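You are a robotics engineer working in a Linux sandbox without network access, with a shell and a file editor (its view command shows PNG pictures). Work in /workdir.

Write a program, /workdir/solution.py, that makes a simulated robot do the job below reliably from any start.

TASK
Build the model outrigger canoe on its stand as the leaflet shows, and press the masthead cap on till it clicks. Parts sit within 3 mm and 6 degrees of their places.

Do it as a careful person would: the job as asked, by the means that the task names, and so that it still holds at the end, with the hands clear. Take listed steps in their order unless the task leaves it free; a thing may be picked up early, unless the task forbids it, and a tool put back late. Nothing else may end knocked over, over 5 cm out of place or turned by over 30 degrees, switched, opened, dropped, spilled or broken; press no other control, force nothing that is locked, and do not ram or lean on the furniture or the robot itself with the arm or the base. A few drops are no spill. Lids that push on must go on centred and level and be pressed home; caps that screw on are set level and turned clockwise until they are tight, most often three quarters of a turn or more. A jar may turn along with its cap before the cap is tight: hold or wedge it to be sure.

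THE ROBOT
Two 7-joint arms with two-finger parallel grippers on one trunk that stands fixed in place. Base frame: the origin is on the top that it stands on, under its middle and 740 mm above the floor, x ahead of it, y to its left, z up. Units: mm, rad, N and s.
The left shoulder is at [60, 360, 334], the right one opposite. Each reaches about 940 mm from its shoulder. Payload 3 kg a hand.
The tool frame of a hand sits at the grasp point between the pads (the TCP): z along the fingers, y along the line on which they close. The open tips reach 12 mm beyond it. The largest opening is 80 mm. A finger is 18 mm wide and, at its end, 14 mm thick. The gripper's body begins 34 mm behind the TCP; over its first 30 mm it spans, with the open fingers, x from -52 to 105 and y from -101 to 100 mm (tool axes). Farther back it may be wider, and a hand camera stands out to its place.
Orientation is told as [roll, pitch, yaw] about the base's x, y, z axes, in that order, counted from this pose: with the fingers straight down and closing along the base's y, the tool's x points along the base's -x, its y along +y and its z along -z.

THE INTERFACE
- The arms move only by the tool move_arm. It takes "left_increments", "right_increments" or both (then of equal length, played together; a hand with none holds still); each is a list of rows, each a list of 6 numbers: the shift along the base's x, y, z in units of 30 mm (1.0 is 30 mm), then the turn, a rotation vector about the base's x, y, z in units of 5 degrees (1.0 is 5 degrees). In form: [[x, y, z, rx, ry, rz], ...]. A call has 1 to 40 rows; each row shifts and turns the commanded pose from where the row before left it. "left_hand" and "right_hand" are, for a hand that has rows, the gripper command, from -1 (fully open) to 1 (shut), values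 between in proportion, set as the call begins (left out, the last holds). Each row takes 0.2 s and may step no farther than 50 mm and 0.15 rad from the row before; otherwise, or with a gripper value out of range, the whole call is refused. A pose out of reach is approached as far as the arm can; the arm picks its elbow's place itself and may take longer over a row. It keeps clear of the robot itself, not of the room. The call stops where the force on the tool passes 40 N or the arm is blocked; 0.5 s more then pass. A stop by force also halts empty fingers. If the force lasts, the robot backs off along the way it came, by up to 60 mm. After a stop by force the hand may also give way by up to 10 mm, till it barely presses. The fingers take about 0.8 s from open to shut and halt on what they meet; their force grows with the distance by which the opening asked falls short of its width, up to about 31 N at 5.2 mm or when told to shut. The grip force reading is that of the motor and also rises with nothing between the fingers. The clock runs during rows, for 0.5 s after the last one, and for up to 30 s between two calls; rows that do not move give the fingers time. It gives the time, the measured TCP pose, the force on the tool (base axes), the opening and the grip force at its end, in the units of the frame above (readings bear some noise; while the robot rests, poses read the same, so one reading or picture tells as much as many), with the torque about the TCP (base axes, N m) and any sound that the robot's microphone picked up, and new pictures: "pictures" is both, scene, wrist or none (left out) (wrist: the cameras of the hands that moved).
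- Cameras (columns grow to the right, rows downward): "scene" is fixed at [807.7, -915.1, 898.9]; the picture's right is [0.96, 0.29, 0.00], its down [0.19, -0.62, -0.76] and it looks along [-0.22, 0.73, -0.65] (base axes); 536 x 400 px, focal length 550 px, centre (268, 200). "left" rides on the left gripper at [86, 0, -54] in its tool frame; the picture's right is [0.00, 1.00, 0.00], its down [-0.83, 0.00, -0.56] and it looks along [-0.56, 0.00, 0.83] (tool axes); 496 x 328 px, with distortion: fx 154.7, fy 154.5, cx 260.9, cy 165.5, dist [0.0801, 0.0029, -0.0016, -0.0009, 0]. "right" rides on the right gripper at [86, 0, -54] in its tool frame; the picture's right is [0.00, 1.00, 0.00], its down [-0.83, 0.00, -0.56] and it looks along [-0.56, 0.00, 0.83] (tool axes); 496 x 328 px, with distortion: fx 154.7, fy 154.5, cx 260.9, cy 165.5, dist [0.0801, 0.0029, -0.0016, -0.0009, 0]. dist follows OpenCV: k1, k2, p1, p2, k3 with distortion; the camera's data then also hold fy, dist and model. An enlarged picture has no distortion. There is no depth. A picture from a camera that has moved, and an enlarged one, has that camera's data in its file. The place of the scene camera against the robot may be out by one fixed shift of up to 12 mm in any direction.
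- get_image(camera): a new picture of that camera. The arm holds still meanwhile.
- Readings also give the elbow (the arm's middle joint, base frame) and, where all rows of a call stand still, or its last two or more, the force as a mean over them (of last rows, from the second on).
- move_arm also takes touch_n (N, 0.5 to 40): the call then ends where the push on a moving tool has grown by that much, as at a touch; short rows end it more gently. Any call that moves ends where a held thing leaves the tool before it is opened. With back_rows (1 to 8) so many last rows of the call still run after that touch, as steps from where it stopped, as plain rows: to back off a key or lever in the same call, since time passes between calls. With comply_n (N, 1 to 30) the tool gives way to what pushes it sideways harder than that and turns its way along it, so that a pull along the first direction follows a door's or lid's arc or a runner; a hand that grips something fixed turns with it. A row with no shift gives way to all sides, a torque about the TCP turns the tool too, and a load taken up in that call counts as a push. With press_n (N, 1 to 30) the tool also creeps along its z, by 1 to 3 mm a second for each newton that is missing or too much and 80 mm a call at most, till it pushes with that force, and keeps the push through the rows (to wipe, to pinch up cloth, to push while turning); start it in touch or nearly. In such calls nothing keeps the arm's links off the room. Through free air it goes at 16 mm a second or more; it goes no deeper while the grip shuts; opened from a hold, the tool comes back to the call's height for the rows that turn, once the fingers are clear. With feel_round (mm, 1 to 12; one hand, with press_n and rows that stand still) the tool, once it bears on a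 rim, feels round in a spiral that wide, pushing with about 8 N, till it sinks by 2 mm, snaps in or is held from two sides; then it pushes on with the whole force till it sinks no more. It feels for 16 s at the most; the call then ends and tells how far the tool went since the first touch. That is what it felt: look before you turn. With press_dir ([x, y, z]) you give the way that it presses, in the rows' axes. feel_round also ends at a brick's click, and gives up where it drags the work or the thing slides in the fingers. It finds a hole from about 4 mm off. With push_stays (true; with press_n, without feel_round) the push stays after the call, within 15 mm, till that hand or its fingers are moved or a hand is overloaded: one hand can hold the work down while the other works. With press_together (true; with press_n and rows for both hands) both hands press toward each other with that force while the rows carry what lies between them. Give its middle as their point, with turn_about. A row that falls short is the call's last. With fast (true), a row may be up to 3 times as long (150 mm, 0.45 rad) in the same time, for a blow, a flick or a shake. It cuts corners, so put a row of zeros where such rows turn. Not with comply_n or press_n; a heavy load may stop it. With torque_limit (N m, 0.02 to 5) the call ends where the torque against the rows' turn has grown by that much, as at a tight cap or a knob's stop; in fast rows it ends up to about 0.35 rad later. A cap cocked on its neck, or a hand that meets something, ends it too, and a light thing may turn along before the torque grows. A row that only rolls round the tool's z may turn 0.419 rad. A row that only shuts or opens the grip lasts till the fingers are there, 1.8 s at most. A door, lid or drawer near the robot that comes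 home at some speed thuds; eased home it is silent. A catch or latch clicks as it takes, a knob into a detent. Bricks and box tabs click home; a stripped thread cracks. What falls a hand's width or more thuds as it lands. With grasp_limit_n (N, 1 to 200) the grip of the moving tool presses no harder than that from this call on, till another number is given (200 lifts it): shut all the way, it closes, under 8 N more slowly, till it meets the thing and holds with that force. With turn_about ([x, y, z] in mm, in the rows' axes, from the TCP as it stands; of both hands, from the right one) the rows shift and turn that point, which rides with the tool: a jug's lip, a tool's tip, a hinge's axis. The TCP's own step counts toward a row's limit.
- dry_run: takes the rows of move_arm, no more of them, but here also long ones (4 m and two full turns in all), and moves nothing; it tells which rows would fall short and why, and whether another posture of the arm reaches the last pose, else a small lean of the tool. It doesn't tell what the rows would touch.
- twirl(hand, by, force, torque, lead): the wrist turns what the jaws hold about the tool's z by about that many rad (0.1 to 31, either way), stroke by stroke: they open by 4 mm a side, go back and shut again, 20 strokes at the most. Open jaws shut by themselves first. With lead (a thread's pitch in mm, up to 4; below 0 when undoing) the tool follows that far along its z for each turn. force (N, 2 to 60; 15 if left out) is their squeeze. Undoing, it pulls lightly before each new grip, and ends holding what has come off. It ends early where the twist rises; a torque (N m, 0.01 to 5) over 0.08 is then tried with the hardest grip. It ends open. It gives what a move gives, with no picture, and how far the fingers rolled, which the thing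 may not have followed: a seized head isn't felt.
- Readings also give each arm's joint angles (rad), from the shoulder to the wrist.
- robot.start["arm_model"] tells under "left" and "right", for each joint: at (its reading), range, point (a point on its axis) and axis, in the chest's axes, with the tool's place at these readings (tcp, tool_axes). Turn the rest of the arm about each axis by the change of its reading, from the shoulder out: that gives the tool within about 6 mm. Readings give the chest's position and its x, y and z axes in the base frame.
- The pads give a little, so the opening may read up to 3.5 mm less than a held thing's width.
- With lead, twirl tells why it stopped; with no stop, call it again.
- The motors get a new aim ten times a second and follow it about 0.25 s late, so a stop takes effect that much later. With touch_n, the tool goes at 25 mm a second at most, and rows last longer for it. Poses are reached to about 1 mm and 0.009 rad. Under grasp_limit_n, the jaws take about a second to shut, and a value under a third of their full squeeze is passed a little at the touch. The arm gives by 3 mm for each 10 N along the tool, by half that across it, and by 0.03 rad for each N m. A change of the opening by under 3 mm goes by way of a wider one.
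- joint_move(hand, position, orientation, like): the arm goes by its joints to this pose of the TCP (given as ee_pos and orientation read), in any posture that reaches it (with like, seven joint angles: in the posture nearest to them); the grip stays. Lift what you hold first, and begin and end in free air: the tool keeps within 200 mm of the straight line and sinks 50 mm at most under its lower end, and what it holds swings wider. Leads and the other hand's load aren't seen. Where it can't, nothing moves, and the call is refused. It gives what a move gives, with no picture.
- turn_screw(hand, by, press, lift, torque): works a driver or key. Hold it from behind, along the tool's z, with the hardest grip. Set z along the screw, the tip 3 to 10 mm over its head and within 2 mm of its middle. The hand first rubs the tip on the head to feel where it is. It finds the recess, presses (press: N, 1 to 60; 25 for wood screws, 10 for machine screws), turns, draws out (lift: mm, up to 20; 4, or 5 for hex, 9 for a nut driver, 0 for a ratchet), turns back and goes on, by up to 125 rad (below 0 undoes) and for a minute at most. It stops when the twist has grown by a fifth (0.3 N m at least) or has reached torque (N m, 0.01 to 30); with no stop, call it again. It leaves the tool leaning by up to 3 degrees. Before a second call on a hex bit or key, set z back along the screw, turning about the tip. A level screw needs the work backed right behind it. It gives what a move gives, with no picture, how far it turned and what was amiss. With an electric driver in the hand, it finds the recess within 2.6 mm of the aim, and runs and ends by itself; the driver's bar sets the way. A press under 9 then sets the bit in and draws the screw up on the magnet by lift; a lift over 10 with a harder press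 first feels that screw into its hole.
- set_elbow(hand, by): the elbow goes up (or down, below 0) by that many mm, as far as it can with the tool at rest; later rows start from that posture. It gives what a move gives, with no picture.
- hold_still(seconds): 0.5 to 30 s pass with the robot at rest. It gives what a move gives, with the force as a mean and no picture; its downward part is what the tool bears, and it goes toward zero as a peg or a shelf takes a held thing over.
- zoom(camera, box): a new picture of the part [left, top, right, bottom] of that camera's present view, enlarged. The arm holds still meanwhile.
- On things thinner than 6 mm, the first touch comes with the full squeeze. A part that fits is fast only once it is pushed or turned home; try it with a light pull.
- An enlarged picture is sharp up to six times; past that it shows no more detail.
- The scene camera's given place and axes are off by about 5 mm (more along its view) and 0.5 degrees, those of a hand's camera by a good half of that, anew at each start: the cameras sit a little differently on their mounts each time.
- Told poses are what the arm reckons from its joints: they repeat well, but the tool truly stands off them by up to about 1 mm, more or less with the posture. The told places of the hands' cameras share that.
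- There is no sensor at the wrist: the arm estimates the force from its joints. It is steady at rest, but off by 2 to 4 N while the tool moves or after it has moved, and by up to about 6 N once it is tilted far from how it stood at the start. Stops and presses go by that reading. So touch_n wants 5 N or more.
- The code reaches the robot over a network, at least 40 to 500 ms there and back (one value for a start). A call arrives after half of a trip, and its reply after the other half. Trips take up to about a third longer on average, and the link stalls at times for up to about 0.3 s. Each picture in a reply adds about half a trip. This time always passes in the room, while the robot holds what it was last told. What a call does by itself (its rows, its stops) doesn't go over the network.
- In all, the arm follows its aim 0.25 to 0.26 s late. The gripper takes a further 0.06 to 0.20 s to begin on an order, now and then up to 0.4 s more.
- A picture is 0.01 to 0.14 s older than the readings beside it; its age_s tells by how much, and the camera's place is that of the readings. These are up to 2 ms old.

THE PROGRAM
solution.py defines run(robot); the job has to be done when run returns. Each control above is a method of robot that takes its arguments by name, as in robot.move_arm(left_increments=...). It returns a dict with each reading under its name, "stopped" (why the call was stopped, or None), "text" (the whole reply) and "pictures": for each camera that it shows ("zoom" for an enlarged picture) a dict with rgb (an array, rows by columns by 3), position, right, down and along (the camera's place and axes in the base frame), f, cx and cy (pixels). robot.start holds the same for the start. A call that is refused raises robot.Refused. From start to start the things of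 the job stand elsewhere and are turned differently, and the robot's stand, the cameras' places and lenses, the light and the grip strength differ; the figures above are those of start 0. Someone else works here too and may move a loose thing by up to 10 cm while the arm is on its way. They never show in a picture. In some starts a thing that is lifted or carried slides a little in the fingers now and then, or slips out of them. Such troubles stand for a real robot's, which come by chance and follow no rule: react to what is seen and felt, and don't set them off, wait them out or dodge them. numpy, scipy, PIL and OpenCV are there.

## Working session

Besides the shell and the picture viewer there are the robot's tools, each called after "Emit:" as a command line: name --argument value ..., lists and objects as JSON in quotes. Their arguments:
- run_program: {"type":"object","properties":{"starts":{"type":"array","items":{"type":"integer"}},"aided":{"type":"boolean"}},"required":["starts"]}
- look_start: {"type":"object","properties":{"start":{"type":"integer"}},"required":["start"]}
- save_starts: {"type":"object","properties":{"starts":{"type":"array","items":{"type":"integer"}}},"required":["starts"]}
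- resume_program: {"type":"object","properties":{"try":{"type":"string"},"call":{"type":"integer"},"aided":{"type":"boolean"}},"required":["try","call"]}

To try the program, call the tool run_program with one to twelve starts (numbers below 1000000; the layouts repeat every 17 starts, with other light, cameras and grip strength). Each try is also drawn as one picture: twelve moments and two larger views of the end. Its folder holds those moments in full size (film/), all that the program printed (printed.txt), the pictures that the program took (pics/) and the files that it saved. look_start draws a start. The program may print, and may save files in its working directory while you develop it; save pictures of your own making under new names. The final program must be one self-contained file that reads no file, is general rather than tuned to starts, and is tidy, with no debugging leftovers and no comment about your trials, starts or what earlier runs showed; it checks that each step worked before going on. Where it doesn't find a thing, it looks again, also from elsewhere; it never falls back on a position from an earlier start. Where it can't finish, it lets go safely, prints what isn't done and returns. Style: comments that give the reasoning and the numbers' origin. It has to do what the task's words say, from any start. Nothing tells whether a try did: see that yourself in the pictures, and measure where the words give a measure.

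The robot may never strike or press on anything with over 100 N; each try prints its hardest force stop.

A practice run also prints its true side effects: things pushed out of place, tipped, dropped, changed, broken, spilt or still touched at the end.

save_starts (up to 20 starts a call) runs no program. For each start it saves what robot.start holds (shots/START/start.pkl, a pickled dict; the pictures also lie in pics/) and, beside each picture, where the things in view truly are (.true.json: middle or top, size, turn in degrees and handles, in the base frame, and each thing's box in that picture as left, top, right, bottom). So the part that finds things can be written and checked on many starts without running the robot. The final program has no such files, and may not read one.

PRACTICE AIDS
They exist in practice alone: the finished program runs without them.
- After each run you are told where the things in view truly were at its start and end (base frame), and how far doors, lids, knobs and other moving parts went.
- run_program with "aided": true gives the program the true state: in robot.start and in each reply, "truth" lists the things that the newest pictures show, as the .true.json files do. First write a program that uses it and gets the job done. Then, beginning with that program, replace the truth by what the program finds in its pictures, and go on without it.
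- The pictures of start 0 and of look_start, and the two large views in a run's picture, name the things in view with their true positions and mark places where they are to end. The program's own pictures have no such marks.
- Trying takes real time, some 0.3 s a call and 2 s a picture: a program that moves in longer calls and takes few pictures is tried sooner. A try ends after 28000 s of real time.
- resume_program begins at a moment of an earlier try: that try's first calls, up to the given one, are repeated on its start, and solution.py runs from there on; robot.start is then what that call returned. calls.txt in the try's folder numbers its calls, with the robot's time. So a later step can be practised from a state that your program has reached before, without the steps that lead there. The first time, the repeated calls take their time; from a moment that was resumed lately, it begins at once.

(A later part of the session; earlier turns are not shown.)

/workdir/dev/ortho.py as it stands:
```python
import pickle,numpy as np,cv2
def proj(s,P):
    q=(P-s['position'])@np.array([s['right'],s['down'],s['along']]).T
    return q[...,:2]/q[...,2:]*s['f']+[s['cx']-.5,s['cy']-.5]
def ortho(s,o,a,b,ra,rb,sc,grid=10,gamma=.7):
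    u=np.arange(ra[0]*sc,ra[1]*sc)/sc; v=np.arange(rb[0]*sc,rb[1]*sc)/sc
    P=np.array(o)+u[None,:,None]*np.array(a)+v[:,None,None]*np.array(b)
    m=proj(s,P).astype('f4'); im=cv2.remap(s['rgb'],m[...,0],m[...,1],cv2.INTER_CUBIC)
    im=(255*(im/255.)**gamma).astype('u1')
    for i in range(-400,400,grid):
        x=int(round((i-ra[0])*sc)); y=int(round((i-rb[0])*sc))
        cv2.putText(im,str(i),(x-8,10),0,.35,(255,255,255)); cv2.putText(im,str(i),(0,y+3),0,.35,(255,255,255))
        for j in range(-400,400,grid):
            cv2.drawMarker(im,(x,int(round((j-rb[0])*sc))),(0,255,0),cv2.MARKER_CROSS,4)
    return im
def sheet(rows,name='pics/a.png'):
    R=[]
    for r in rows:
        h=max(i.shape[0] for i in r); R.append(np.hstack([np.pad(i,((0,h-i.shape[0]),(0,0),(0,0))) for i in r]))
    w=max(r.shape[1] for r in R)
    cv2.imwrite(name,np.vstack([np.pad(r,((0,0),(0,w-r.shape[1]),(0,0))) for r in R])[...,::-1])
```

```bash
cd /workdir && ls -la . src dev runs && cat build.sh && wc -l src/*.py
```

```text
.:
total 48
drwxr-xr-x  8 agent agent 4096 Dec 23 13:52 .
drwxr-xr-x 22 root  root  4096 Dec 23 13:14 ..
-rwxr-xr-x  1 agent agent   50 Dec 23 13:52 build.sh
drwxr-xr-x  3 agent agent 4096 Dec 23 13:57 dev
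drwxr-xr-x  2 agent agent 4096 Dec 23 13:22 pics
drwxr-xr-x 16 agent agent 4096 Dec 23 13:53 runs
drwxr-xr-x 25 agent agent 4096 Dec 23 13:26 shots
-rw-r--r--  1 agent agent 1801 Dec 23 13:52 solution.py
drwxr-xr-x  2 agent agent 4096 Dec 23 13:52 src
drwxr-xr-x  3 agent agent 4096 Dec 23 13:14 start0
-rw-r--r--  1 agent agent 1133 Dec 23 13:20 tab.py

dev:
total 27176
drwxr-xr-x 3 agent agent     4096 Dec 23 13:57 .
drwxr-xr-x 8 agent agent     4096 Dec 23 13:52 ..
drwxr-xr-x 2 agent agent     4096 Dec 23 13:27 __pycache__
-rw-r--r-- 1 agent agent     1995 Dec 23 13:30 ba.py
-rw-r--r-- 1 agent agent     2480 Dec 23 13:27 basic.py
-rw-r--r-- 1 agent agent  4558144 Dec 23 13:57 col.npy
-rw-r--r-- 1 agent agent     1462 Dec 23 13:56 col.py
-rw-r--r-- 1 agent agent      790 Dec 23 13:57 colplot.py
-rw-r--r-- 1 agent agent    30808 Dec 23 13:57 core.py
-rw-r--r-- 1 agent agent     1153 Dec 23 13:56 d10.py
-rw-r--r-- 1 agent agent      622 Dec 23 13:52 dv.py
-rw-r--r-- 1 agent agent      976 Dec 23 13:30 grid.py
-rw-r--r-- 1 agent agent     1312 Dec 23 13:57 ik.py
-rw-r--r-- 1 agent agent     1156 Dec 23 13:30 ortho.py
-rw-r--r-- 1 agent agent 23178669 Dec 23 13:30 s7.pkl
-rw-r--r-- 1 agent agent      431 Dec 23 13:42 v8.py
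-rw-r--r-- 1 agent agent      431 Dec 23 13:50 v9.py

runs:
total 64
drwxr-xr-x 16 agent agent 4096 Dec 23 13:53 .
drwxr-xr-x  8 agent agent 4096 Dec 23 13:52 ..
drwxr-xr-x  3 agent agent 4096 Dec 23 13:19 002_start1
drwxr-xr-x  4 agent agent 4096 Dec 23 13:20 003_start6
drwxr-xr-x  4 agent agent 4096 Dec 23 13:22 004_start7
drwxr-xr-x  4 agent agent 4096 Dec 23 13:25 005_start5
drwxr-xr-x  4 agent agent 4096 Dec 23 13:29 007_start5
drwxr-xr-x  4 agent agent 4096 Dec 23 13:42 008_start5
drwxr-xr-x  4 agent agent 4096 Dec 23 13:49 009_start5
drwxr-xr-x  4 agent agent 4096 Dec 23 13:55 010_start0
drwxr-xr-x  4 agent agent 4096 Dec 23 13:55 010_start10
drwxr-xr-x  4 agent agent 4096 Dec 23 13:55 010_start13
drwxr-xr-x  4 agent agent 4096 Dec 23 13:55 010_start16
drwxr-xr-x  4 agent agent 4096 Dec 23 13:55 010_start2
drwxr-xr-x  4 agent agent 4096 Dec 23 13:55 010_start3
drwxr-xr-x  4 agent agent 4096 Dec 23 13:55 010_start4

src:
total 44
drwxr-xr-x 2 agent agent  4096 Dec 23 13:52 .
drwxr-xr-x 8 agent agent  4096 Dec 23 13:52 ..
-rw-r--r-- 1 agent agent  7508 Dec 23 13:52 10_geometry.py
-rw-r--r-- 1 agent agent  6705 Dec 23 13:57 20_kit.py
-rw-r--r-- 1 agent agent  2156 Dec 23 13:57 25_colour.py
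-rw-r--r-- 1 agent agent 14439 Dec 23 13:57 30_vision.py
#!/bin/sh
cd /workdir; cat src/*.py > dev/core.py
  189 src/10_geometry.py
  136 src/20_kit.py
   42 src/25_colour.py
  273 src/30_vision.py
  640 total
```

```bash
cd /workdir && cat src/10_geometry.py src/20_kit.py
```

```text
import itertools

import cv2
import numpy as np
from scipy.spatial import ConvexHull, cKDTree
from scipy.spatial.transform import Rotation

# ----------------------------------------------------------------------------------------------
# Poses: 4 x 4 matrices in the base frame, lengths in mm, angles in degrees.
# ----------------------------------------------------------------------------------------------

X, Y, Z = np.eye(3)


def unit(v):
    v = np.asarray(v, float)
    return v / np.maximum(np.linalg.norm(v, axis=-1, keepdims=True), 1e-12)


def turn(vector):
    """The rotation matrix of a rotation vector in degrees."""
    return Rotation.from_rotvec(vector, degrees=True).as_matrix()


def turn_of(matrix):
    return Rotation.from_matrix(matrix).as_rotvec(degrees=True)


def pose(position=(0, 0, 0), rotation=np.eye(3)):
    result = np.eye(4)
    result[:3, :3], result[:3, 3] = rotation, position
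    return result


def inverse(p):
    return pose(-p[:3, 3] @ p[:3, :3], p[:3, :3].T)


def apply(p, points):
    return np.asarray(points, float) @ p[:3, :3].T + p[:3, 3]


def shifted(p, by):
    return pose(p[:3, 3] + by, p[:3, :3])


def nudge(frame, six):
    """The motion that shifts by six[:3] along the axes of frame and turns by six[3:] about them."""
    return frame @ pose(six[:3], turn(six[3:])) @ inverse(frame)


def difference(a, b):
    """Where b stands as seen from a: three shifts and a rotation vector."""
    d = inverse(a) @ b
    return np.r_[d[:3, 3], turn_of(d[:3, :3])]


def swing(a, b):
    """The shortest rotation that takes direction a to direction b."""
    return Rotation.align_vectors([b], [a])[0].as_matrix()


def angle(a, b):
    return np.degrees(np.arccos(np.clip(unit(a) @ unit(b), -1, 1)))


# ----------------------------------------------------------------------------------------------
# Shapes: unions of painted convex solids. They serve for seeing and for keeping clear alike.
# ----------------------------------------------------------------------------------------------

def box(x, y, z, bevel=0.0):
    """Corners of a box. A single number stands for a span that is centred on zero."""
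    spans = [(-s / 2, s / 2) if np.isscalar(s) else sorted(s) for s in (x, y, z)]
    corners = np.array(list(itertools.product(*spans)), float)
    if not bevel:
        return corners
    inward = -bevel * np.sign(corners - corners.mean(0))
    return np.vstack([corners + inward * (1 - axis) for axis in np.eye(3)])


def lathe(profile, at=(0, 0), sides=24):
    """Points of a round body about an upright axis, from (diameter, height) pairs."""
    a = np.arange(sides) * 2 * np.pi / sides
    return np.vstack([np.c_[at[0] + d / 2 * np.cos(a), at[1] + d / 2 * np.sin(a), np.full(sides, z)]
                      for d, z in profile])


def plate(outline, y):
    """Points of a plate with an (x, z) outline that spans y."""
    return np.array([(x, side, z) for x, z in outline for side in y], float)


def fence(at, inner, wall, z):
    """The four bars round a rectangular slot."""
    (x, y), (a, b) = at, np.divide(inner, 2)
    return ([box((x - a - wall, x + a + wall), (y + s * b, y + s * (b + wall)), z) for s in (-1, 1)]
            + [box((x + s * a, x + s * (a + wall)), (y - b, y + b), z) for s in (-1, 1)])


def bore(diameter, x, z):
    """Both mouths of an upright round hole, each as (outline, outward normal)."""
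    return [(lathe([(diameter, height)], (x, 0)), way * Z) for height, way in zip(z, (-1, 1))]


def mortise(side, z):
    corners = np.array([(1, 1, 0), (-1, 1, 0), (-1, -1, 0), (1, -1, 0)]) * side / 2
    return [(corners + height * Z, way * Z) for height, way in zip(z, (-1, 1))]


class Solid:
    def __init__(self, paint, points):
        hull = ConvexHull(points)
        _, first, face = np.unique(hull.equations.round(4) + 0.0, axis=0, return_index=True,
                                   return_inverse=True)
        self.paint, self.points, self.planes = paint, points, hull.equations[first]
        self.triangles, self.normals = points[hull.simplices], hull.equations[:, :3]
        self.middle = (points.min(0) + points.max(0)) / 2
        self.radius = np.linalg.norm(points - self.middle, axis=1).max()
        self.edges = [(*points[np.delete(hull.simplices[i], k)], self.normals[i], self.normals[j])
                      for i, row in enumerate(hull.neighbors) for k, j in enumerate(row)
                      if i < j and face[i] != face[j]]

    def outside(self, points):
        """How far points lie outside the nearest face (below zero: inside)."""
        return (points @ self.planes[:, :3].T + self.planes[:, 3]).max(1)

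    def cast(self, origin, rays):
        """Distance along each ray to the solid (inf: a miss), and the normal there."""
        height = self.planes[:, :3] @ origin + self.planes[:, 3]
        slope = rays @ self.planes[:, :3].T + 1e-12
        t = -height / slope
        entries = np.where(slope < 0, t, -np.inf)
        near, far = entries.max(1), np.where(slope > 0, t, np.inf).min(1)
        return np.where((near < far) & (near > 0), near, np.inf), self.planes[entries.argmax(1), :3]


class Shape:
    def __init__(self, solids, mouths=()):
        self.solids = [Solid(paint, points) for paint, points in solids]
        edges = [edge for s in self.solids for edge in s.edges]
        paints = [s.paint for s in self.solids for _ in s.edges]
        outer = len(edges)
        for outline, normal in mouths:
            for a, b in zip(outline, np.roll(outline, 1, 0)):
                edges.append((a, b, normal, unit(outline.mean(0) - (a + b) / 2)))
                paints.append(self.solids[0].paint)
        self.edges, self.edge_paint = np.array(edges), np.array(paints)
        self.is_mouth = np.arange(len(edges)) >= outer
        # Facets that meet at under 50 degrees are bevels or stand for a round surface.
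        self.is_crease = (self.edges[:, 2] * self.edges[:, 3]).sum(1) < np.cos(np.radians(50))
        points = np.vstack([s.points for s in self.solids])
        self.corners = points[ConvexHull(points).vertices]
        self.middle = (points.min(0) + points.max(0)) / 2
        self.radius = np.linalg.norm(points - self.middle, axis=1).max()


class Thing:
    """A shape at a place. Its pose is None as long as it has not been found."""

    def __init__(self, name, shape, where=None):
        self.name, self.shape, self.pose = name, shape, where

    @property
    def middle(self):
        return apply(self.pose, self.shape.middle)

    @property
    def corners(self):
        return apply(self.pose, self.shape.corners)


def cast(things, origin, rays):
    """What rays meet first: distance, paint (-1: nothing), normal, and the index of the thing."""
    depth, normal = np.full(len(rays), np.inf), np.zeros((len(rays), 3))
    paint, which = np.full(len(rays), -1), np.full(len(rays), -1)
    for index, thing in enumerate(things):
        start, local = apply(inverse(thing.pose), origin), rays @ thing.pose[:3, :3]
        for solid in thing.shape.solids:
            to = solid.middle - start
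            near = np.flatnonzero(to @ to - (local @ to) ** 2 < solid.radius ** 2)
            if len(near):
                t, n = solid.cast(start, local[near])
                first = t < depth[near]
                hit = near[first]
                depth[hit], normal[hit] = t[first], n[first] @ thing.pose[:3, :3].T
                paint[hit], which[hit] = solid.paint, index
    return depth, paint, normal, which


# ----------------------------------------------------------------------------------------------
# The kit. All sizes were measured in enlarged pictures of the parts. A part's x runs along its
# length (toward the bow, where it has one) and its z points up as it sits in the model.
# ----------------------------------------------------------------------------------------------

GREY, TABLE, PINE, DARK, BRASS, TEAK, BLUE, RED, YELLOW, CLOTH, PAPER, ROBOT = range(12)
BOARD_TOP = 12.0
DECK = 44.0         # over the bottom of the keel; the shoulders of the floats' posts are level with it


def keel(length):
    return np.vstack([box(length, 12, (1.2, 11)), box(length - 2.4, 9.6, (0, 1.2))])


def peg(x, foot, top):
    return lathe([(5.2, foot), (5.2, top - 2.5), (2.8, top)], (x, 0))


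def board_shape():
    pine = fence((-120, -60), (12.8, 80.8), 4, (12, 20))                # hull's cradle
    for y in (225, 280):                                                # floats' cradles
        pine += fence((65, y), (50.8, 12.8), 4, (12, 20))
    pine += fence((70, 332), (11, 11), 5, (12, 32))                     # mast's cup
    pine += [box((x - 3.5, x + 3.5), (-317, -238), (12, 19)) for x in (16, 124)]    # booms' rails
    pine += [box((120, 140), (y - 3, y + 3), (12, 19)) for y in (-185, -150)]       # tiller's rails
    pine += [box((-137, -123), (-267, -253), (12, 48))]                             # rudder's rest
    pine += [box((-130 + 3.5 * s, -130 + 7 * s), (-280, -267), (12, 48)) for s in (-1, 1)]
    for s, t in itertools.product((-1, 1), repeat=2):                   # corners round the stand
        pine += [box((55 + 75 * s, 55 + 109 * s), (85.6 * t, 97.6 * t), (12, 20)),
                 box((55 + 97 * s, 55 + 109 * s), (63.6 * t, 85.6 * t), (12, 20))]
    post = [lathe([(11, 12), (11, 112)], (-115, 245)),
            lathe([(5.4, 112), (5.4, 129), (3, 132)], (-115, 245))]
    return Shape([(GREY, box(340, 720, (0, BOARD_TOP)))] + [(GREY, p) for p in post]
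                 + [(PINE, p) for p in pine])


def leaflet_shape():
    return Shape([(PAPER, plate([(0, 0), (-3, 0), (-137, 263), (-134, 265)], (-210, 210))),
                  (PAPER, box((-193, -3), 360, (0, 2)))])


def stand_shape():
    """The origin is on top of the plate, in the middle of the hull's slot."""
    dark = [box(170, 193, (-12, 0), 1), box(320, 24, (-12, 0), 1)]
    dark += [box((146 * s, 156 * s), 10, (0, 30), 0.5) for s in (-1, 1)]
    brass = fence((0, 0), (80.8, 12.8), 4, (0, 8))
    for y in (-80, 80):
        brass += fence((0, y), (50.8, 12.8), 4, (0, 8))
    return Shape([(DARK, p) for p in dark] + [(BRASS, p) for p in brass])


def hull_shape():
    # Stations along the hull: x, half of the beam, depth under the deck.
    stations = [(-146, 6, 17.5), (-130, 12.3, 25), (-115, 16.6, 28.7), (-100, 19.3, 31.3),
                (-80, 21.5, 33), (-50, 22.7, 34), (0, 23, 34), (50, 22.4, 33.7), (80, 20.4, 32.4),
                (100, 17.3, 30.1), (115, 14, 26.9), (130, 9.8, 22), (140, 6.4, 16), (148, 3, 10)]
    section = [(1, 0), (0.985, 0.22), (0.9, 0.5), (0.7, 0.78), (0.25, 1)]
    body = np.array([(x, s * half * w, DECK - depth * d) for x, half, depth in stations
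                     for w, d in section for s in (-1, 1)])
    stripe = np.array([(x * 0.999, s * (half * w + 0.1), DECK - 0.1 - depth * d)
                       for x, half, depth in stations for w, d in section[:2] for s in (-1, 1)])
    pegs = [(-108, 9), (-90, 9), (-60, 13), (-8, 12), (24, 12), (60, 13)]
    prow = plate([(125, 44), (158, 60), (165.7, 58), (147.5, 33), (145.5, 34)], (-3.5, 3.5))
    return Shape([(TEAK, body), (TEAK, keel(80)), (BLUE, stripe), (RED, prow)]
                 + [(TEAK, p) for p in fence((-153, 0), (8.4, 8.4), 2.8, (30, DECK))]
                 + [(PINE, peg(x, DECK, DECK + height)) for x, height in pegs])


def float_shape():
    body = np.array([(x * s, y * t, z) for x, y, z in
                     [(98, 0.5, 20), (98, 0.5, 14), (73, 10, 20), (73, 10, 10)]
                     for s in (-1, 1) for t in (-1, 1)], float)
    return Shape([(BLUE, body), (BLUE, keel(50))]
                 + [(PINE, lathe([(10, 20), (10, DECK)], (x, 0))) for x in (-60, 60)]
                 + [(PINE, peg(x, DECK, 57)) for x in (-60, 60)])


def boom_shape():
    return Shape([(PINE, box(188, 14, (0, 9)))],
                 [m for x in (-80, 0, 80) for m in bore(6, x, (0, 9))])


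def seat_shape():
    return Shape([(YELLOW, box(32, 34, (0, 9)))], bore(6, -9, (0, 9)) + bore(6, 9, (0, 9)))


def block_shape():
    return Shape([(DARK, box(48, 32, (0, 18)))],
                 bore(6.2, -16, (0, 18)) + bore(10.8, 0, (0, 18)) + bore(6.2, 16, (0, 18)))


def rudder_shape():
    """The origin is where the square pin leaves the head."""
    pin = np.vstack([box(6, 6, (-11.8, 0)), box(4.4, 4.4, (-13, -11.8))])
    tenon = np.vstack([box(6, 6, (20, 34.5)), box(1.2, 1.2, (34.5, 38))])
    blade = plate([(-9.6, 0), (-9.6, -33), (-36, -33), (-36, -14), (-18, 3.7)], (-3, 3))
    return Shape([(TEAK, box((-18, 6), 12, (0, 20))), (TEAK, pin), (TEAK, tenon), (RED, blade)])


def tiller_shape():
    return Shape([(DARK, box(22, 13, (0, 13))), (DARK, box((11, 48), 8, (0, 8), 1.2))],
                 mortise(7, (0, 13)))


def mast_shape():
    return Shape([(PINE, lathe([(7.5, 0), (10, 1.5), (10, 37), (9, 135)])),
                  (PINE, lathe([(5.6, 135), (5.6, 160), (3.4, 162)]))])


def sail_shape():
    """The origin is at the lower mouth of the collar; yard and cloth hang on its port side."""
    tack, peak = np.array([103, 11, -72]), np.array([-108, 11, 92])
    yard = lathe([(6, 0), (6, np.linalg.norm(peak - tack))], sides=16) @ swing(Z, peak - tack).T
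    cloth = plate([(94, -67), (-100, 83), (-97, -87)], (10.4, 11.6))
    return Shape([(DARK, box(17.5, 17, (0, 16))), (DARK, yard + tack), (CLOTH, cloth)],
                 bore(6.6, 0, (0, 16)))


def cap_shape():
    return Shape([(RED, lathe([(15, 0), (15, 13), (6, 18)], sides=32))], bore(8, 0, (0,)))


def finger_boxes(gap):
    """Spans (x, y, z) of the fingers in the tool frame: tip, slanted middle (two steps), root."""
    return [((-wide, wide), sorted((s * (gap / 2 + inner), s * (gap / 2 + outer))), z)
            for s in (-1, 1)
            for wide, inner, outer, z in [(9, 0, 14.5, (-6, 12)), (10, 8.5, 21, (-14, -6)),
                                          (10.5, 11, 26.5, (-36, -14))]]


def fingers_shape(gap):
    """The fingers and the palm as they hide things from a camera, a little oversize."""
    spans = finger_boxes(gap) + [((-19, 19), (-102, 102), (-50, -34))]
    return Shape([(ROBOT, box(*[(low - 0.8, high + 0.8) for low, high in span])) for span in spans])
```

```bash
cd /workdir && cat src/25_colour.py src/30_vision.py
```

```text
# ----------------------------------------------------------------------------------------------
# Colour. Light and cameras differ, so every colour is taken relative to the grey of the board.
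# ----------------------------------------------------------------------------------------------

# For each paint, as sampled from pictures: redness log(R/G), yellowness log(G/B), log brightness;
# the direction (degrees) in which shade and gloss spread the first two; the spreads along and
# across that direction, and that of the brightness.
PAINTS = {
    GREY: (0.00, 0.00, -0.10, 60, 0.035, 0.020, 0.30),
    TABLE: (0.36, 0.30, 0.02, 65, 0.075, 0.022, 0.22),
    PINE: (0.215, 0.32, 0.25, 65, 0.050, 0.025, 0.30),
    DARK: (0.28, 0.08, -0.65, 15, 0.110, 0.045, 0.35),
    BRASS: (0.27, 0.59, 0.00, 65, 0.090, 0.035, 0.45),
    TEAK: (0.44, 0.42, 0.03, 65, 0.055, 0.025, 0.27),
    BLUE: (-0.54, -0.24, -0.35, 15, 0.110, 0.040, 0.30),
    RED: (0.95, 0.05, -0.20, 0, 0.170, 0.065, 0.30),
    YELLOW: (0.22, 1.03, 0.30, 90, 0.170, 0.050, 0.40),
    CLOTH: (0.12, 0.14, 0.27, 55, 0.035, 0.020, 0.25),
    PAPER: (0.10, 0.05, 0.35, 50, 0.040, 0.025, 0.25),
}


def tones(rgb):
    """Redness, yellowness and brightness. The 12 keeps the grain of dark pixels in bounds."""
    r, g, b = np.moveaxis(np.log(np.asarray(rgb, np.float32) + 12), -1, 0)
    return np.stack([r - g, g - b, (r + g) / 2], -1)


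def paint_chances(rgb, grey):
    """For each paint, a picture of the chance that a pixel shows it."""
    red, yellow, bright = np.moveaxis(tones(rgb) - tones(grey), -1, 0)
    densities = []
    for a, b, light, way, along, across, shade in PAINTS.values():
        c, s = np.float32([np.cos(np.radians(way)), np.sin(np.radians(way))])
        distance = ((((red - a) * c + (yellow - b) * s) / along) ** 2
                    + (((yellow - b) * c - (red - a) * s) / across) ** 2
                    + ((bright - light) / shade) ** 2)
        densities.append((1 + distance / 5) ** -4 / (along * across * shade))   # Student's t
    # The constant stands for all colours that are not in the table.
    return np.array(densities) / (sum(densities) + 0.5)


# ----------------------------------------------------------------------------------------------
# Pictures, and laying shapes over them.
# ----------------------------------------------------------------------------------------------

def told_pose(picture):
    axes = np.array([picture["right"], picture["down"], picture["along"]]).T
    return pose(picture["position"], Rotation.from_matrix(axes).as_matrix())


class View:
    """An enlarged picture (these have no distortion) with the pose of its camera."""

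    def __init__(self, picture, where, grey=None, hands=(), station=None):
        self.pose = where
        self.f = picture["f"]
        self.centre = np.array([picture["cx"], picture["cy"]]) - 0.5    # pixel 0 spans 0 to 1
        self.rgb = np.asarray(picture["rgb"], np.float32)
        self.size = np.array(self.rgb.shape[1::-1])
        self.grey = grey            # the colour of the grey board in this camera
        self.hands = list(hands)    # fingers that may hide something
        self.station = station      # pictures taken without moving in between share one
        self.maps = {}

    @property
    def eye(self):
        return self.pose[:3, 3]

    def project(self, points):
        local = apply(inverse(self.pose), points)
        depth = np.maximum(local[..., 2], 1.0)
        return local[..., :2] * (self.f / depth)[..., None] + self.centre, depth

    def rays(self, pixels):
        local = np.c_[(np.reshape(pixels, (-1, 2)) - self.centre) / self.f,
                      np.ones(np.size(pixels) // 2)]
        return unit(local @ self.pose[:3, :3].T)

    def on_level(self, pixels, height):
        rays = self.rays(pixels)
        return self.eye + rays * ((height - self.eye[2]) / np.minimum(rays[:, 2:], -1e-3))

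    def shows(self, pixels, border=0):
        return ((pixels >= border) & (pixels <= self.size - 1 - border)).all(-1)

    def flow(self, points, frame):
        """How pixels move (n, 2, 6) when their points are nudged in frame."""
        local = apply(inverse(self.pose), points)
        axes = self.pose[:3, :3].T
        slope = axes[None, :2] - (local[:, :2] / local[:, 2:])[..., None] * axes[2]
        slope *= (self.f / local[:, 2])[:, None, None]
        lever = np.radians(np.cross((points - frame[:3, 3])[:, None], slope))
        return np.concatenate([slope @ frame[:3, :3], lever @ frame[:3, :3]], 2)

    def likeness(self, paint):
        """For each pixel, from 0 to 1, how well its colour suits a paint."""
        if "paints" not in self.maps:
            self.maps["paints"] = paint_chances(cv2.GaussianBlur(self.rgb, (0, 0), 0.8), self.grey)
        return self.maps["paints"][paint]

    def edge_maps(self, paint, blur):
        """For 12 directions, how near a pixel is to an edge that has the paint behind it."""
        if (paint, blur) not in self.maps:
            if blur:
                reach = cv2.getStructuringElement(cv2.MORPH_ELLIPSE, (2 * (blur // 2) + 1,) * 2)
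                maps = [cv2.blur(cv2.dilate(m, reach), (blur + 1, blur + 1))
                        for m in self.edge_maps(paint, 0)]
            else:
                smooth = cv2.GaussianBlur(contrast_scale(self.rgb), (0, 0), 1.0)
                dx = cv2.Sobel(smooth, -1, 1, 0, scale=1 / 8)
                dy = cv2.Sobel(smooth, -1, 0, 1, scale=1 / 8)
                xx, xy, yy = (dx * dx).sum(2), (dx * dy).sum(2), (dy * dy).sum(2)
                strength, maps = saturate(np.sqrt(xx + yy)), []
                for a in np.arange(12) * np.pi / 6:
                    c, s = np.float32([np.cos(a), np.sin(a)])
                    share = (c * c * xx + 2 * c * s * xy + s * s * yy) / (xx + yy + 1e-9)
                    behind, before = (cv2.warpAffine(self.likeness(paint),
                                                     np.float32([[1, 0, d * c], [0, 1, d * s]]),
                                                     tuple(self.size)) for d in (2.5, -2.5))
                    maps.append(strength * share ** 4 * suits(behind, before))
            self.maps[paint, blur] = np.array(maps)
        return self.maps[paint, blur]


def contrast_scale(rgb):
    """Square roots of the colours, so that edges count about alike in light and in shade."""
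    return np.sqrt(rgb + 4)


def saturate(slope):
    """Edge strength from 0 to 1. Grain gives slopes near 0.05 a pixel, a clear edge 0.5."""
    return slope ** 2 / (slope ** 2 + 0.17 ** 2)


def suits(behind, before):
    """The worth of an edge, from the likeness to the part's paint behind it and before it."""
    return (0.25 + 0.75 * behind) * (1 - 0.3 * before)


def lookup(image, pixels):
    pixels = np.asarray(pixels, np.float32)
    return cv2.remap(image, pixels[..., 0], pixels[..., 1], cv2.INTER_LINEAR,
                     borderMode=cv2.BORDER_REPLICATE)


class Outline:
    """Points on those edges of some things that a view should show."""

    def __init__(self, view, things, others, most=500):
        found = [self.facing_edges(view, thing) for thing in things]
        a, b, outward, paint, mouth = (np.concatenate(column) for column in zip(*found))
        # Cut the edges into pieces of at most 2 mm, then take one piece every few pixels.
        counts = np.ceil(np.linalg.norm(b - a, axis=1) / 0.5).astype(int)
        edge = np.repeat(np.arange(len(a)), counts)
        share = (np.arange(len(edge)) - np.repeat(np.cumsum(counts) - counts, counts) + 0.5)
        piece = (b - a)[edge] / counts[edge, None]
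        points = a[edge] + piece * share[:, None]
        pixels, depth = view.project(points)
        along = view.project(points + piece)[0] - pixels
        length = np.linalg.norm(along, axis=1) * (view.shows(pixels, 6) & (depth > 20))
        spacing = max(4.0, length.sum() / (1.5 * most))
        pick = np.flatnonzero(np.diff(np.cumsum(length) // spacing, prepend=0))
        edge, points, pixels = edge[pick], points[pick], pixels[pick]
        normal = unit(along[pick] @ [[0, 1], [-1, 0]])
        leaving = view.project(points + 0.1 * outward[edge])[0] - pixels
        normal *= np.where((normal * leaving).sum(1) < 0, -1, 1)[:, None]

        # An edge shows if nothing lies before it and the surfaces on its two sides differ.
        rays = view.rays(np.vstack([pixels, pixels - 1.5 * normal, pixels + 1.5 * normal]))
        hit, colour, facing, _ = cast([*things, *others, *view.hands], view.eye, rays)
        hit, colour, facing = hit.reshape(3, -1), colour.reshape(3, -1), facing.reshape(3, -1, 3)
        differs = (colour[1] != colour[2]) | ((facing[1] * facing[2]).sum(1) < 0.7) | mouth[edge]
        keep = ((hit[0] > np.linalg.norm(points - view.eye, axis=1) - 0.4) & differs
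                & (colour != ROBOT).all(0) & (colour[1] == paint[edge]))
        self.view, self.points, self.pixels = view, points[keep], pixels[keep]
        self.normal, self.paint = normal[keep], paint[edge][keep]
        # A fold between two faces of one paint may not show at all under even light.
        self.sure = ((colour[1] != colour[2]) | mouth[edge])[keep]

    @staticmethod
    def facing_edges(view, thing):
        shape = thing.shape
        a, b, n0, n1 = shape.edges.transpose(1, 0, 2)
        sight = apply(inverse(thing.pose), view.eye) - a
        front0, front1 = (sight * n0).sum(1) > 0, (sight * n1).sum(1) > 0
        keep = np.where(shape.is_mouth, front0, (front0 != front1) | (front0 & shape.is_crease))
        seen, other = np.where(front0[:, None], n0, n1), np.where(front0[:, None], n1, n0)
        outward = np.where((front0 == front1)[:, None] | shape.is_mouth[:, None],
                           other - seen * (seen * other).sum(1)[:, None], n0 + n1)
        return (apply(thing.pose, a[keep]), apply(thing.pose, b[keep]),
                outward[keep] @ thing.pose[:3, :3].T, shape.edge_paint[keep], shape.is_mouth[keep])

    def crossings(self, reach):
        """The picture's edges along each normal: their offsets in pixels and their worth."""
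        steps = np.arange(-reach - 3, reach + 4)
        line = self.pixels[:, None] + steps[:, None] * self.normal[:, None]
        beside = (self.normal @ [[0, 1], [-1, 0]])[:, None]
        if "smooth" not in self.view.maps:
            self.view.maps["smooth"] = cv2.GaussianBlur(self.view.rgb, (0, 0), 0.7)
        colour = sum(lookup(self.view.maps["smooth"], line + d * beside) for d in (-1.5, 0, 1.5)) / 3
        slope = np.linalg.norm(np.gradient(colour, axis=1), axis=2)
        scaled = np.linalg.norm(np.gradient(contrast_scale(colour), axis=1), axis=2)
        like = np.zeros_like(slope)
        for paint in np.unique(self.paint):
            like[self.paint == paint] = lookup(self.view.likeness(paint), line[self.paint == paint])
        low, mid, high = slope[:, 2:-4], slope[:, 3:-3], slope[:, 4:-2]
        peak = (mid >= low) & (mid > high)
        offset = steps[3:-3] + peak * 0.5 * (high - low) / np.maximum(2 * mid - low - high, 1e-6)
        return offset, peak * saturate(scaled[:, 3:-3]) * suits(like[:, :-6], like[:, 6:])


class Fit:
    """Moves things, as one body, till their edges lie on the edges in the views.

    spread tells how far they may be off along and about the axes of frame. Afterwards score is the
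    share of their edges that the pictures bear out, and covariance tells how well each of the six
    ways of moving is pinned down."""

    ARM_ERROR = 0.3     # mm by which the arm's own error differs between nearby postures

    def __init__(self, things, views, others, spread, frame=None, search=True):
        self.things, self.views = things, views
        self.others = [t for t in others if t not in things]
        self.spread = np.array(spread, float)
        self.frame = pose(things[0].middle, things[0].pose[:3, :3]) if frame is None else frame
        self.before = [t.pose for t in things]
        self.change, self.score, self.count = np.zeros(6), 0.0, 0
        self.covariance = np.diag(self.spread ** 2)
        # The last station is taken as true; each other one may be shifted a little against it.
        self.stations = [s for s in dict.fromkeys(v.station for v in views)
                         if s != views[-1].station]
        self.shifts = np.zeros(3 * len(self.stations))
        if search:
            self.search()
        for reach in (7, 4, 3):
            self.polish(reach)

    def move(self, change):
        self.change = change
        for thing, before in zip(self.things, self.before):
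            thing.pose = nudge(self.frame, change) @ before

    def undo(self):
        self.move(np.zeros(6))

    def pivot(self):
        return self.frame @ pose(self.change[:3])

    def outlines(self, most):
        outlines = [Outline(view, self.things, self.others, most) for view in self.views]
        return [o for o in outlines if len(o.points) >= 5]

    def search(self):
        """Narrows a swarm of trial poses down on ever sharper edge maps."""
        random = np.random.default_rng(0)
        covariance = np.diag(self.spread ** 2)
        for round_ in range(9):
            if round_ % 3 == 0:
                outlines, origin = self.outlines(160), self.change
                flows = [o.view.flow(o.points, self.pivot()).astype(np.float32) for o in outlines]
            if not outlines:
                return
            trials = random.multivariate_normal(self.change, covariance, 700)
            trials[0] = self.change
            worth = 0.0
            for o, flow in zip(outlines, flows):
                moved = flow @ (trials - origin).astype(np.float32).T
                scatter = np.median((moved * o.normal[..., None]).sum(1).std(1))
                blur = int(2 ** np.clip(np.round(np.log2(0.7 * scatter + 1e-3)), 2, 5))
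                at = np.rint(moved + o.pixels[..., None]).astype(int)
                u, v = (np.clip(at[:, k], 0, o.view.size[k] - 1) for k in (0, 1))
                way = np.rint(np.arctan2(o.normal[:, 1], o.normal[:, 0]) * 6 / np.pi).astype(int)
                for paint in np.unique(o.paint):
                    k = o.paint == paint
                    found = o.view.edge_maps(paint, blur)[way[k, None] % 12, v[k], u[k]]
                    worth = worth + np.where(o.sure[k], 1.0, 0.4) @ found
            worth = worth / sum(len(o.points) for o in outlines)
            worth -= 0.003 * ((trials / self.spread) ** 2).sum(1)
            best = trials[np.argsort(-worth)[:30]]
            self.move(best[:6].mean(0))
            covariance = 0.9 * np.cov(best.T) + 0.15 * covariance

    def polish(self, reach):
        """Least squares on the nearest edges, within reach pixels of where they are expected."""
        rows, offsets, worths, sure = [], [], [], []
        for o in self.outlines(500):
            slope = (o.view.flow(o.points, self.pivot()) * o.normal[..., None]).sum(1)
            row = np.hstack([slope] + [slope[:, :3] * (o.view.station == s) for s in self.stations])
            o.pixels = o.pixels + o.normal * (row[:, 6:] @ self.shifts)[:, None]
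            offset, worth = o.crossings(reach)
            rows.append(row), offsets.append(offset), worths.append(worth), sure.append(o.sure)
        if not rows:
            return
        rows, offsets, worths, sure = (np.concatenate(c) for c in (rows, offsets, worths, sure))
        state, step = np.r_[self.change, self.shifts], np.zeros(rows.shape[1])
        prior = 1 / np.r_[self.spread, np.full(len(self.shifts), self.ARM_ERROR)] ** 2
        each, trust = np.arange(len(rows)), np.where(sure, 1.0, 0.3)
        for width in np.geomspace(reach / 2, 1.0, 8):
            nearness = worths * np.exp(-0.5 * ((offsets - (rows @ step)[:, None]) / width) ** 2)
            choice = nearness.argmax(1)
            # Neighbouring points share their errors, so each counts as if good to 3 pixels only.
            weight = trust * nearness[each, choice] / 3.0 ** 2
            information = rows.T * weight @ rows + np.diag(prior)
            step = np.linalg.solve(information,
                                   rows.T @ (weight * offsets[each, choice]) - prior * state)
        self.move(self.change + step[:6])
        self.shifts = self.shifts + step[6:]
        self.covariance = np.linalg.inv(information)[:6, :6]
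        close = np.abs(offsets - (rows @ step)[:, None]) < 1.8
        borne_out = np.minimum((worths * close).max(1) / 0.4, 1)
        self.count = int(sure.sum())
        self.score = float(borne_out[sure].sum() / (self.count + 5))
```

```bash
cd /workdir && cat dev/basic.py dev/ik.py dev/dv.py dev/d10.py
```

```text
import numpy as np, pickle, time, cv2
from scipy.spatial.transform import Rotation as Rot
R0=np.diag([-1.,1,-1])
def rv(v): return Rot.from_rotvec(v).as_matrix()
def Rz(d): return rv([0,0,np.radians(d)])
def Ry(d): return rv([0,np.radians(d),0])
def Rx(d): return rv([np.radians(d),0,0])
class Bot:
    def __init__(s,robot): s.r=robot; s.last=robot.start; s.shots=[]; s.cmd={h:s.pose(h) for h in ('left','right')}
    def pose(s,h): return np.array(s.last[h+'_ee_pos']), Rot.from_euler('xyz',s.last[h+'_orientation']).as_matrix()@R0
    def rows(s,h,p,R,step=40,turn=.13):
        p0,Rc=s.cmd[h]
        if R is None: R=Rc
        d=np.array(p)-p0; w=Rot.from_matrix(R@Rc.T).as_rotvec()
        n=int(max(1,np.ceil(np.linalg.norm(d)/step),np.ceil(np.linalg.norm(w)/turn)))
        n=min(n,40); s.cmd[h]=(np.array(p,float),R)
        return [list(np.r_[d/n/30,np.degrees(w)/n/5])]*n
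    def go(s,h,p,R=None,step=40,grip=None,**k):
        if grip is not None: k[h+'_hand']=grip
        s.last=s.r.move_arm(**{h+'_increments':s.rows(h,p,R,step)},**k)
        q,Rq=s.pose(h)
        if s.last['stopped'] or np.linalg.norm(q-p)>3: print('!!',h,p,q,s.last['stopped']); s.cmd[h]=(q,Rq)
        return s.last
    def snap(s,cam,tag,box=None,at=None,zoom=3):
        if at is not None:
            c=s.r.start['pictures'][cam]
            if cam=='scene': C=c['position']; M=np.array([c['right'],c['down'],c['along']])
            else:
                p,R=s.pose(cam); C=p+R@[86,0,-54]; M=np.array([[0,1,0],[-.827,0,-.562],[-.562,0,.827]])@R.T
            q=M@(np.array(at)-C); u=q[:2]/q[2]
            if 'dist' in c: r2=u@u; u=u*(1+c['dist'][0]*r2+c['dist'][1]*r2*r2)
            u=u*c['f']+[c['cx'],c['cy']]; H,W=c['rgb'].shape[:2]
            w,hh=W/zoom,H/zoom
            l=np.clip(u[0]-w/2,0,W-w); t=np.clip(u[1]-hh/2,0,H-hh)
            box=[int(l),int(t),int(l+w),int(t+hh)]
        pic=s.r.zoom(camera=cam,box=box)['pictures']['zoom'] if box else s.r.get_image(camera=cam)['pictures'][cam]
        pic=dict(pic); pic.update(tag=tag,cam=cam,box=box,left=s.pose('left'),right_pose=s.pose('right'),gaps=(s.last['left_finger_gap'],s.last['right_finger_gap']))
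        s.shots.append(pic); return pic
    def save(s): pickle.dump(s.shots,open('shots.pkl','wb'))
    def over(s,h,tag,at,yaw=0,height=150,zooms=(6,),back=0):
        R=Rz(yaw)@R0; C=np.array([at[0],at[1],height])+R[:,0]*back
        s.go(h,C-R@[86,0,-54],R)
        for z in zooms: s.snap(h,tag+str(z),at=at,zoom=z)
exec(open('dev/dv.py').read())
class Ch:
    def __init__(s,m):
        s.at=np.array(m['at']); s.P=np.array(m['point'])+[0,0,334]; s.A=unit(m['axis']); s.T=pose(np.array(m['tcp'])+[0,0,334],Rotation.from_matrix(np.array(m['tool_axes']).T).as_matrix()); s.rng=np.array(m['range'])
    def fk(s,q):
        Rs=Rotation.from_rotvec(s.A*(q-s.at)[:,None]).as_matrix(); M=np.eye(4); P=[];A=[]
        for i in range(7):
            P.append(apply(M,s.P[i]));A.append(M[:3,:3]@s.A[i]); M=M@pose(s.P[i]-Rs[i]@s.P[i],Rs[i])
        return M@s.T,np.array(P),np.array(A)
    def step(s,q,T):
        for _ in range(3):
            M,P,A=s.fk(q); J=np.vstack([np.cross(A,M[:3,3]-P).T/300,A.T]); e=np.r_[(T-M)[:3,3]/300,np.radians(turn_of(T[:3,:3]@M[:3,:3].T))]
            q=q+J.T@np.linalg.solve(J@J.T+1e-4*np.eye(6),e)
        return q
for n in (2,):
    am,log=pickle.load(open(f'runs/010_start{n}/log.pkl','rb'))
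    for h in('left','right'):
        c=Ch(am[h]); q=c.at
        for hh,(p,R),qq in log:
            if hh!=h: continue
            M=c.fk(q)[0]; w=turn_of(R@M[:3,:3].T); q0=q
            for t in np.linspace(0,1,21): q=c.step(q,pose(M[:3,3]*(1-t)+p*t,turn(w*t)@M[:3,:3]))
            print(h[0],p.round(),np.array(qq),(q-qq)[[0,2]],np.linalg.norm(c.fk(np.array(qq))[0][:3,3]-p).round(1)); q=np.array(qq)
import sys; sys.path.insert(0,'/workdir/dev')
from core import *
import core, pickle, time, json, glob
from ortho import sheet
np.set_printoptions(suppress=True,precision=2,linewidth=170)
def draw(view,things,others=(),k=1.5,gamma=.7):
    im=cv2.resize((255*(view.rgb/255)**gamma).astype('u1'),None,fx=k,fy=k,interpolation=cv2.INTER_CUBIC)
    o=Outline(view,things,[t for t in others if t not in things],1500)
    for p,s in zip(o.pixels,o.sure):
        cv2.circle(im,tuple(int(round(x)) for x in ((p+.5)*k-.5)*8),4,(0,255,0) if s else (255,0,255),-1,cv2.LINE_AA,3)
    return im
def yaw(p,a): return pose(p,turn(Z*a))
exec(open('/workdir/dev/dv.py').read())
SH={'canoe hull':hull_shape,'outrigger float':float_shape,'cross boom':boom_shape,'mast block':block_shape,'stern seat':seat_shape,'canoe rudder':rudder_shape,'canoe tiller':tiller_shape,'canoe mast':mast_shape,'lateen sail':sail_shape,'masthead cap':cap_shape,'model stand':stand_shape,'canoe work board':board_shape,'canoe leaflet':leaflet_shape}
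SHP={k:f() for k,f in SH.items()}
def true_things(tr):
    T=[]
    for t in tr:
        sh=SHP[t['name']]; a=t['yaw']-(90 if t['name'] in('canoe work board','canoe leaflet') else 0)
        th=Thing(t['name'],sh,yaw(t['centre'],a)@pose(rotation=turn(-Y*4*('sail' in t['name'])*0))@pose(-sh.middle)); th.t=t; T.append(th)
    return T
def load(n):
    S=pickle.load(open(f'/workdir/runs/010_start{n}/shots.pkl','rb')); tr=pickle.load(open(f'/workdir/runs/010_start{n}/truth.pkl','rb'))
    T=true_things(tr); V=[]
    for i,s in enumerate(S):
        P={'left':pose(*s['left']),'right':pose(*s['right_pose'])}
        v=View(s,told_pose(s),hands=[Thing('h',fingers_shape(84),P[s['cam']])] if s['cam']!='scene' else [],station=i); v.s=s; V.append(v)
    return T,V
```

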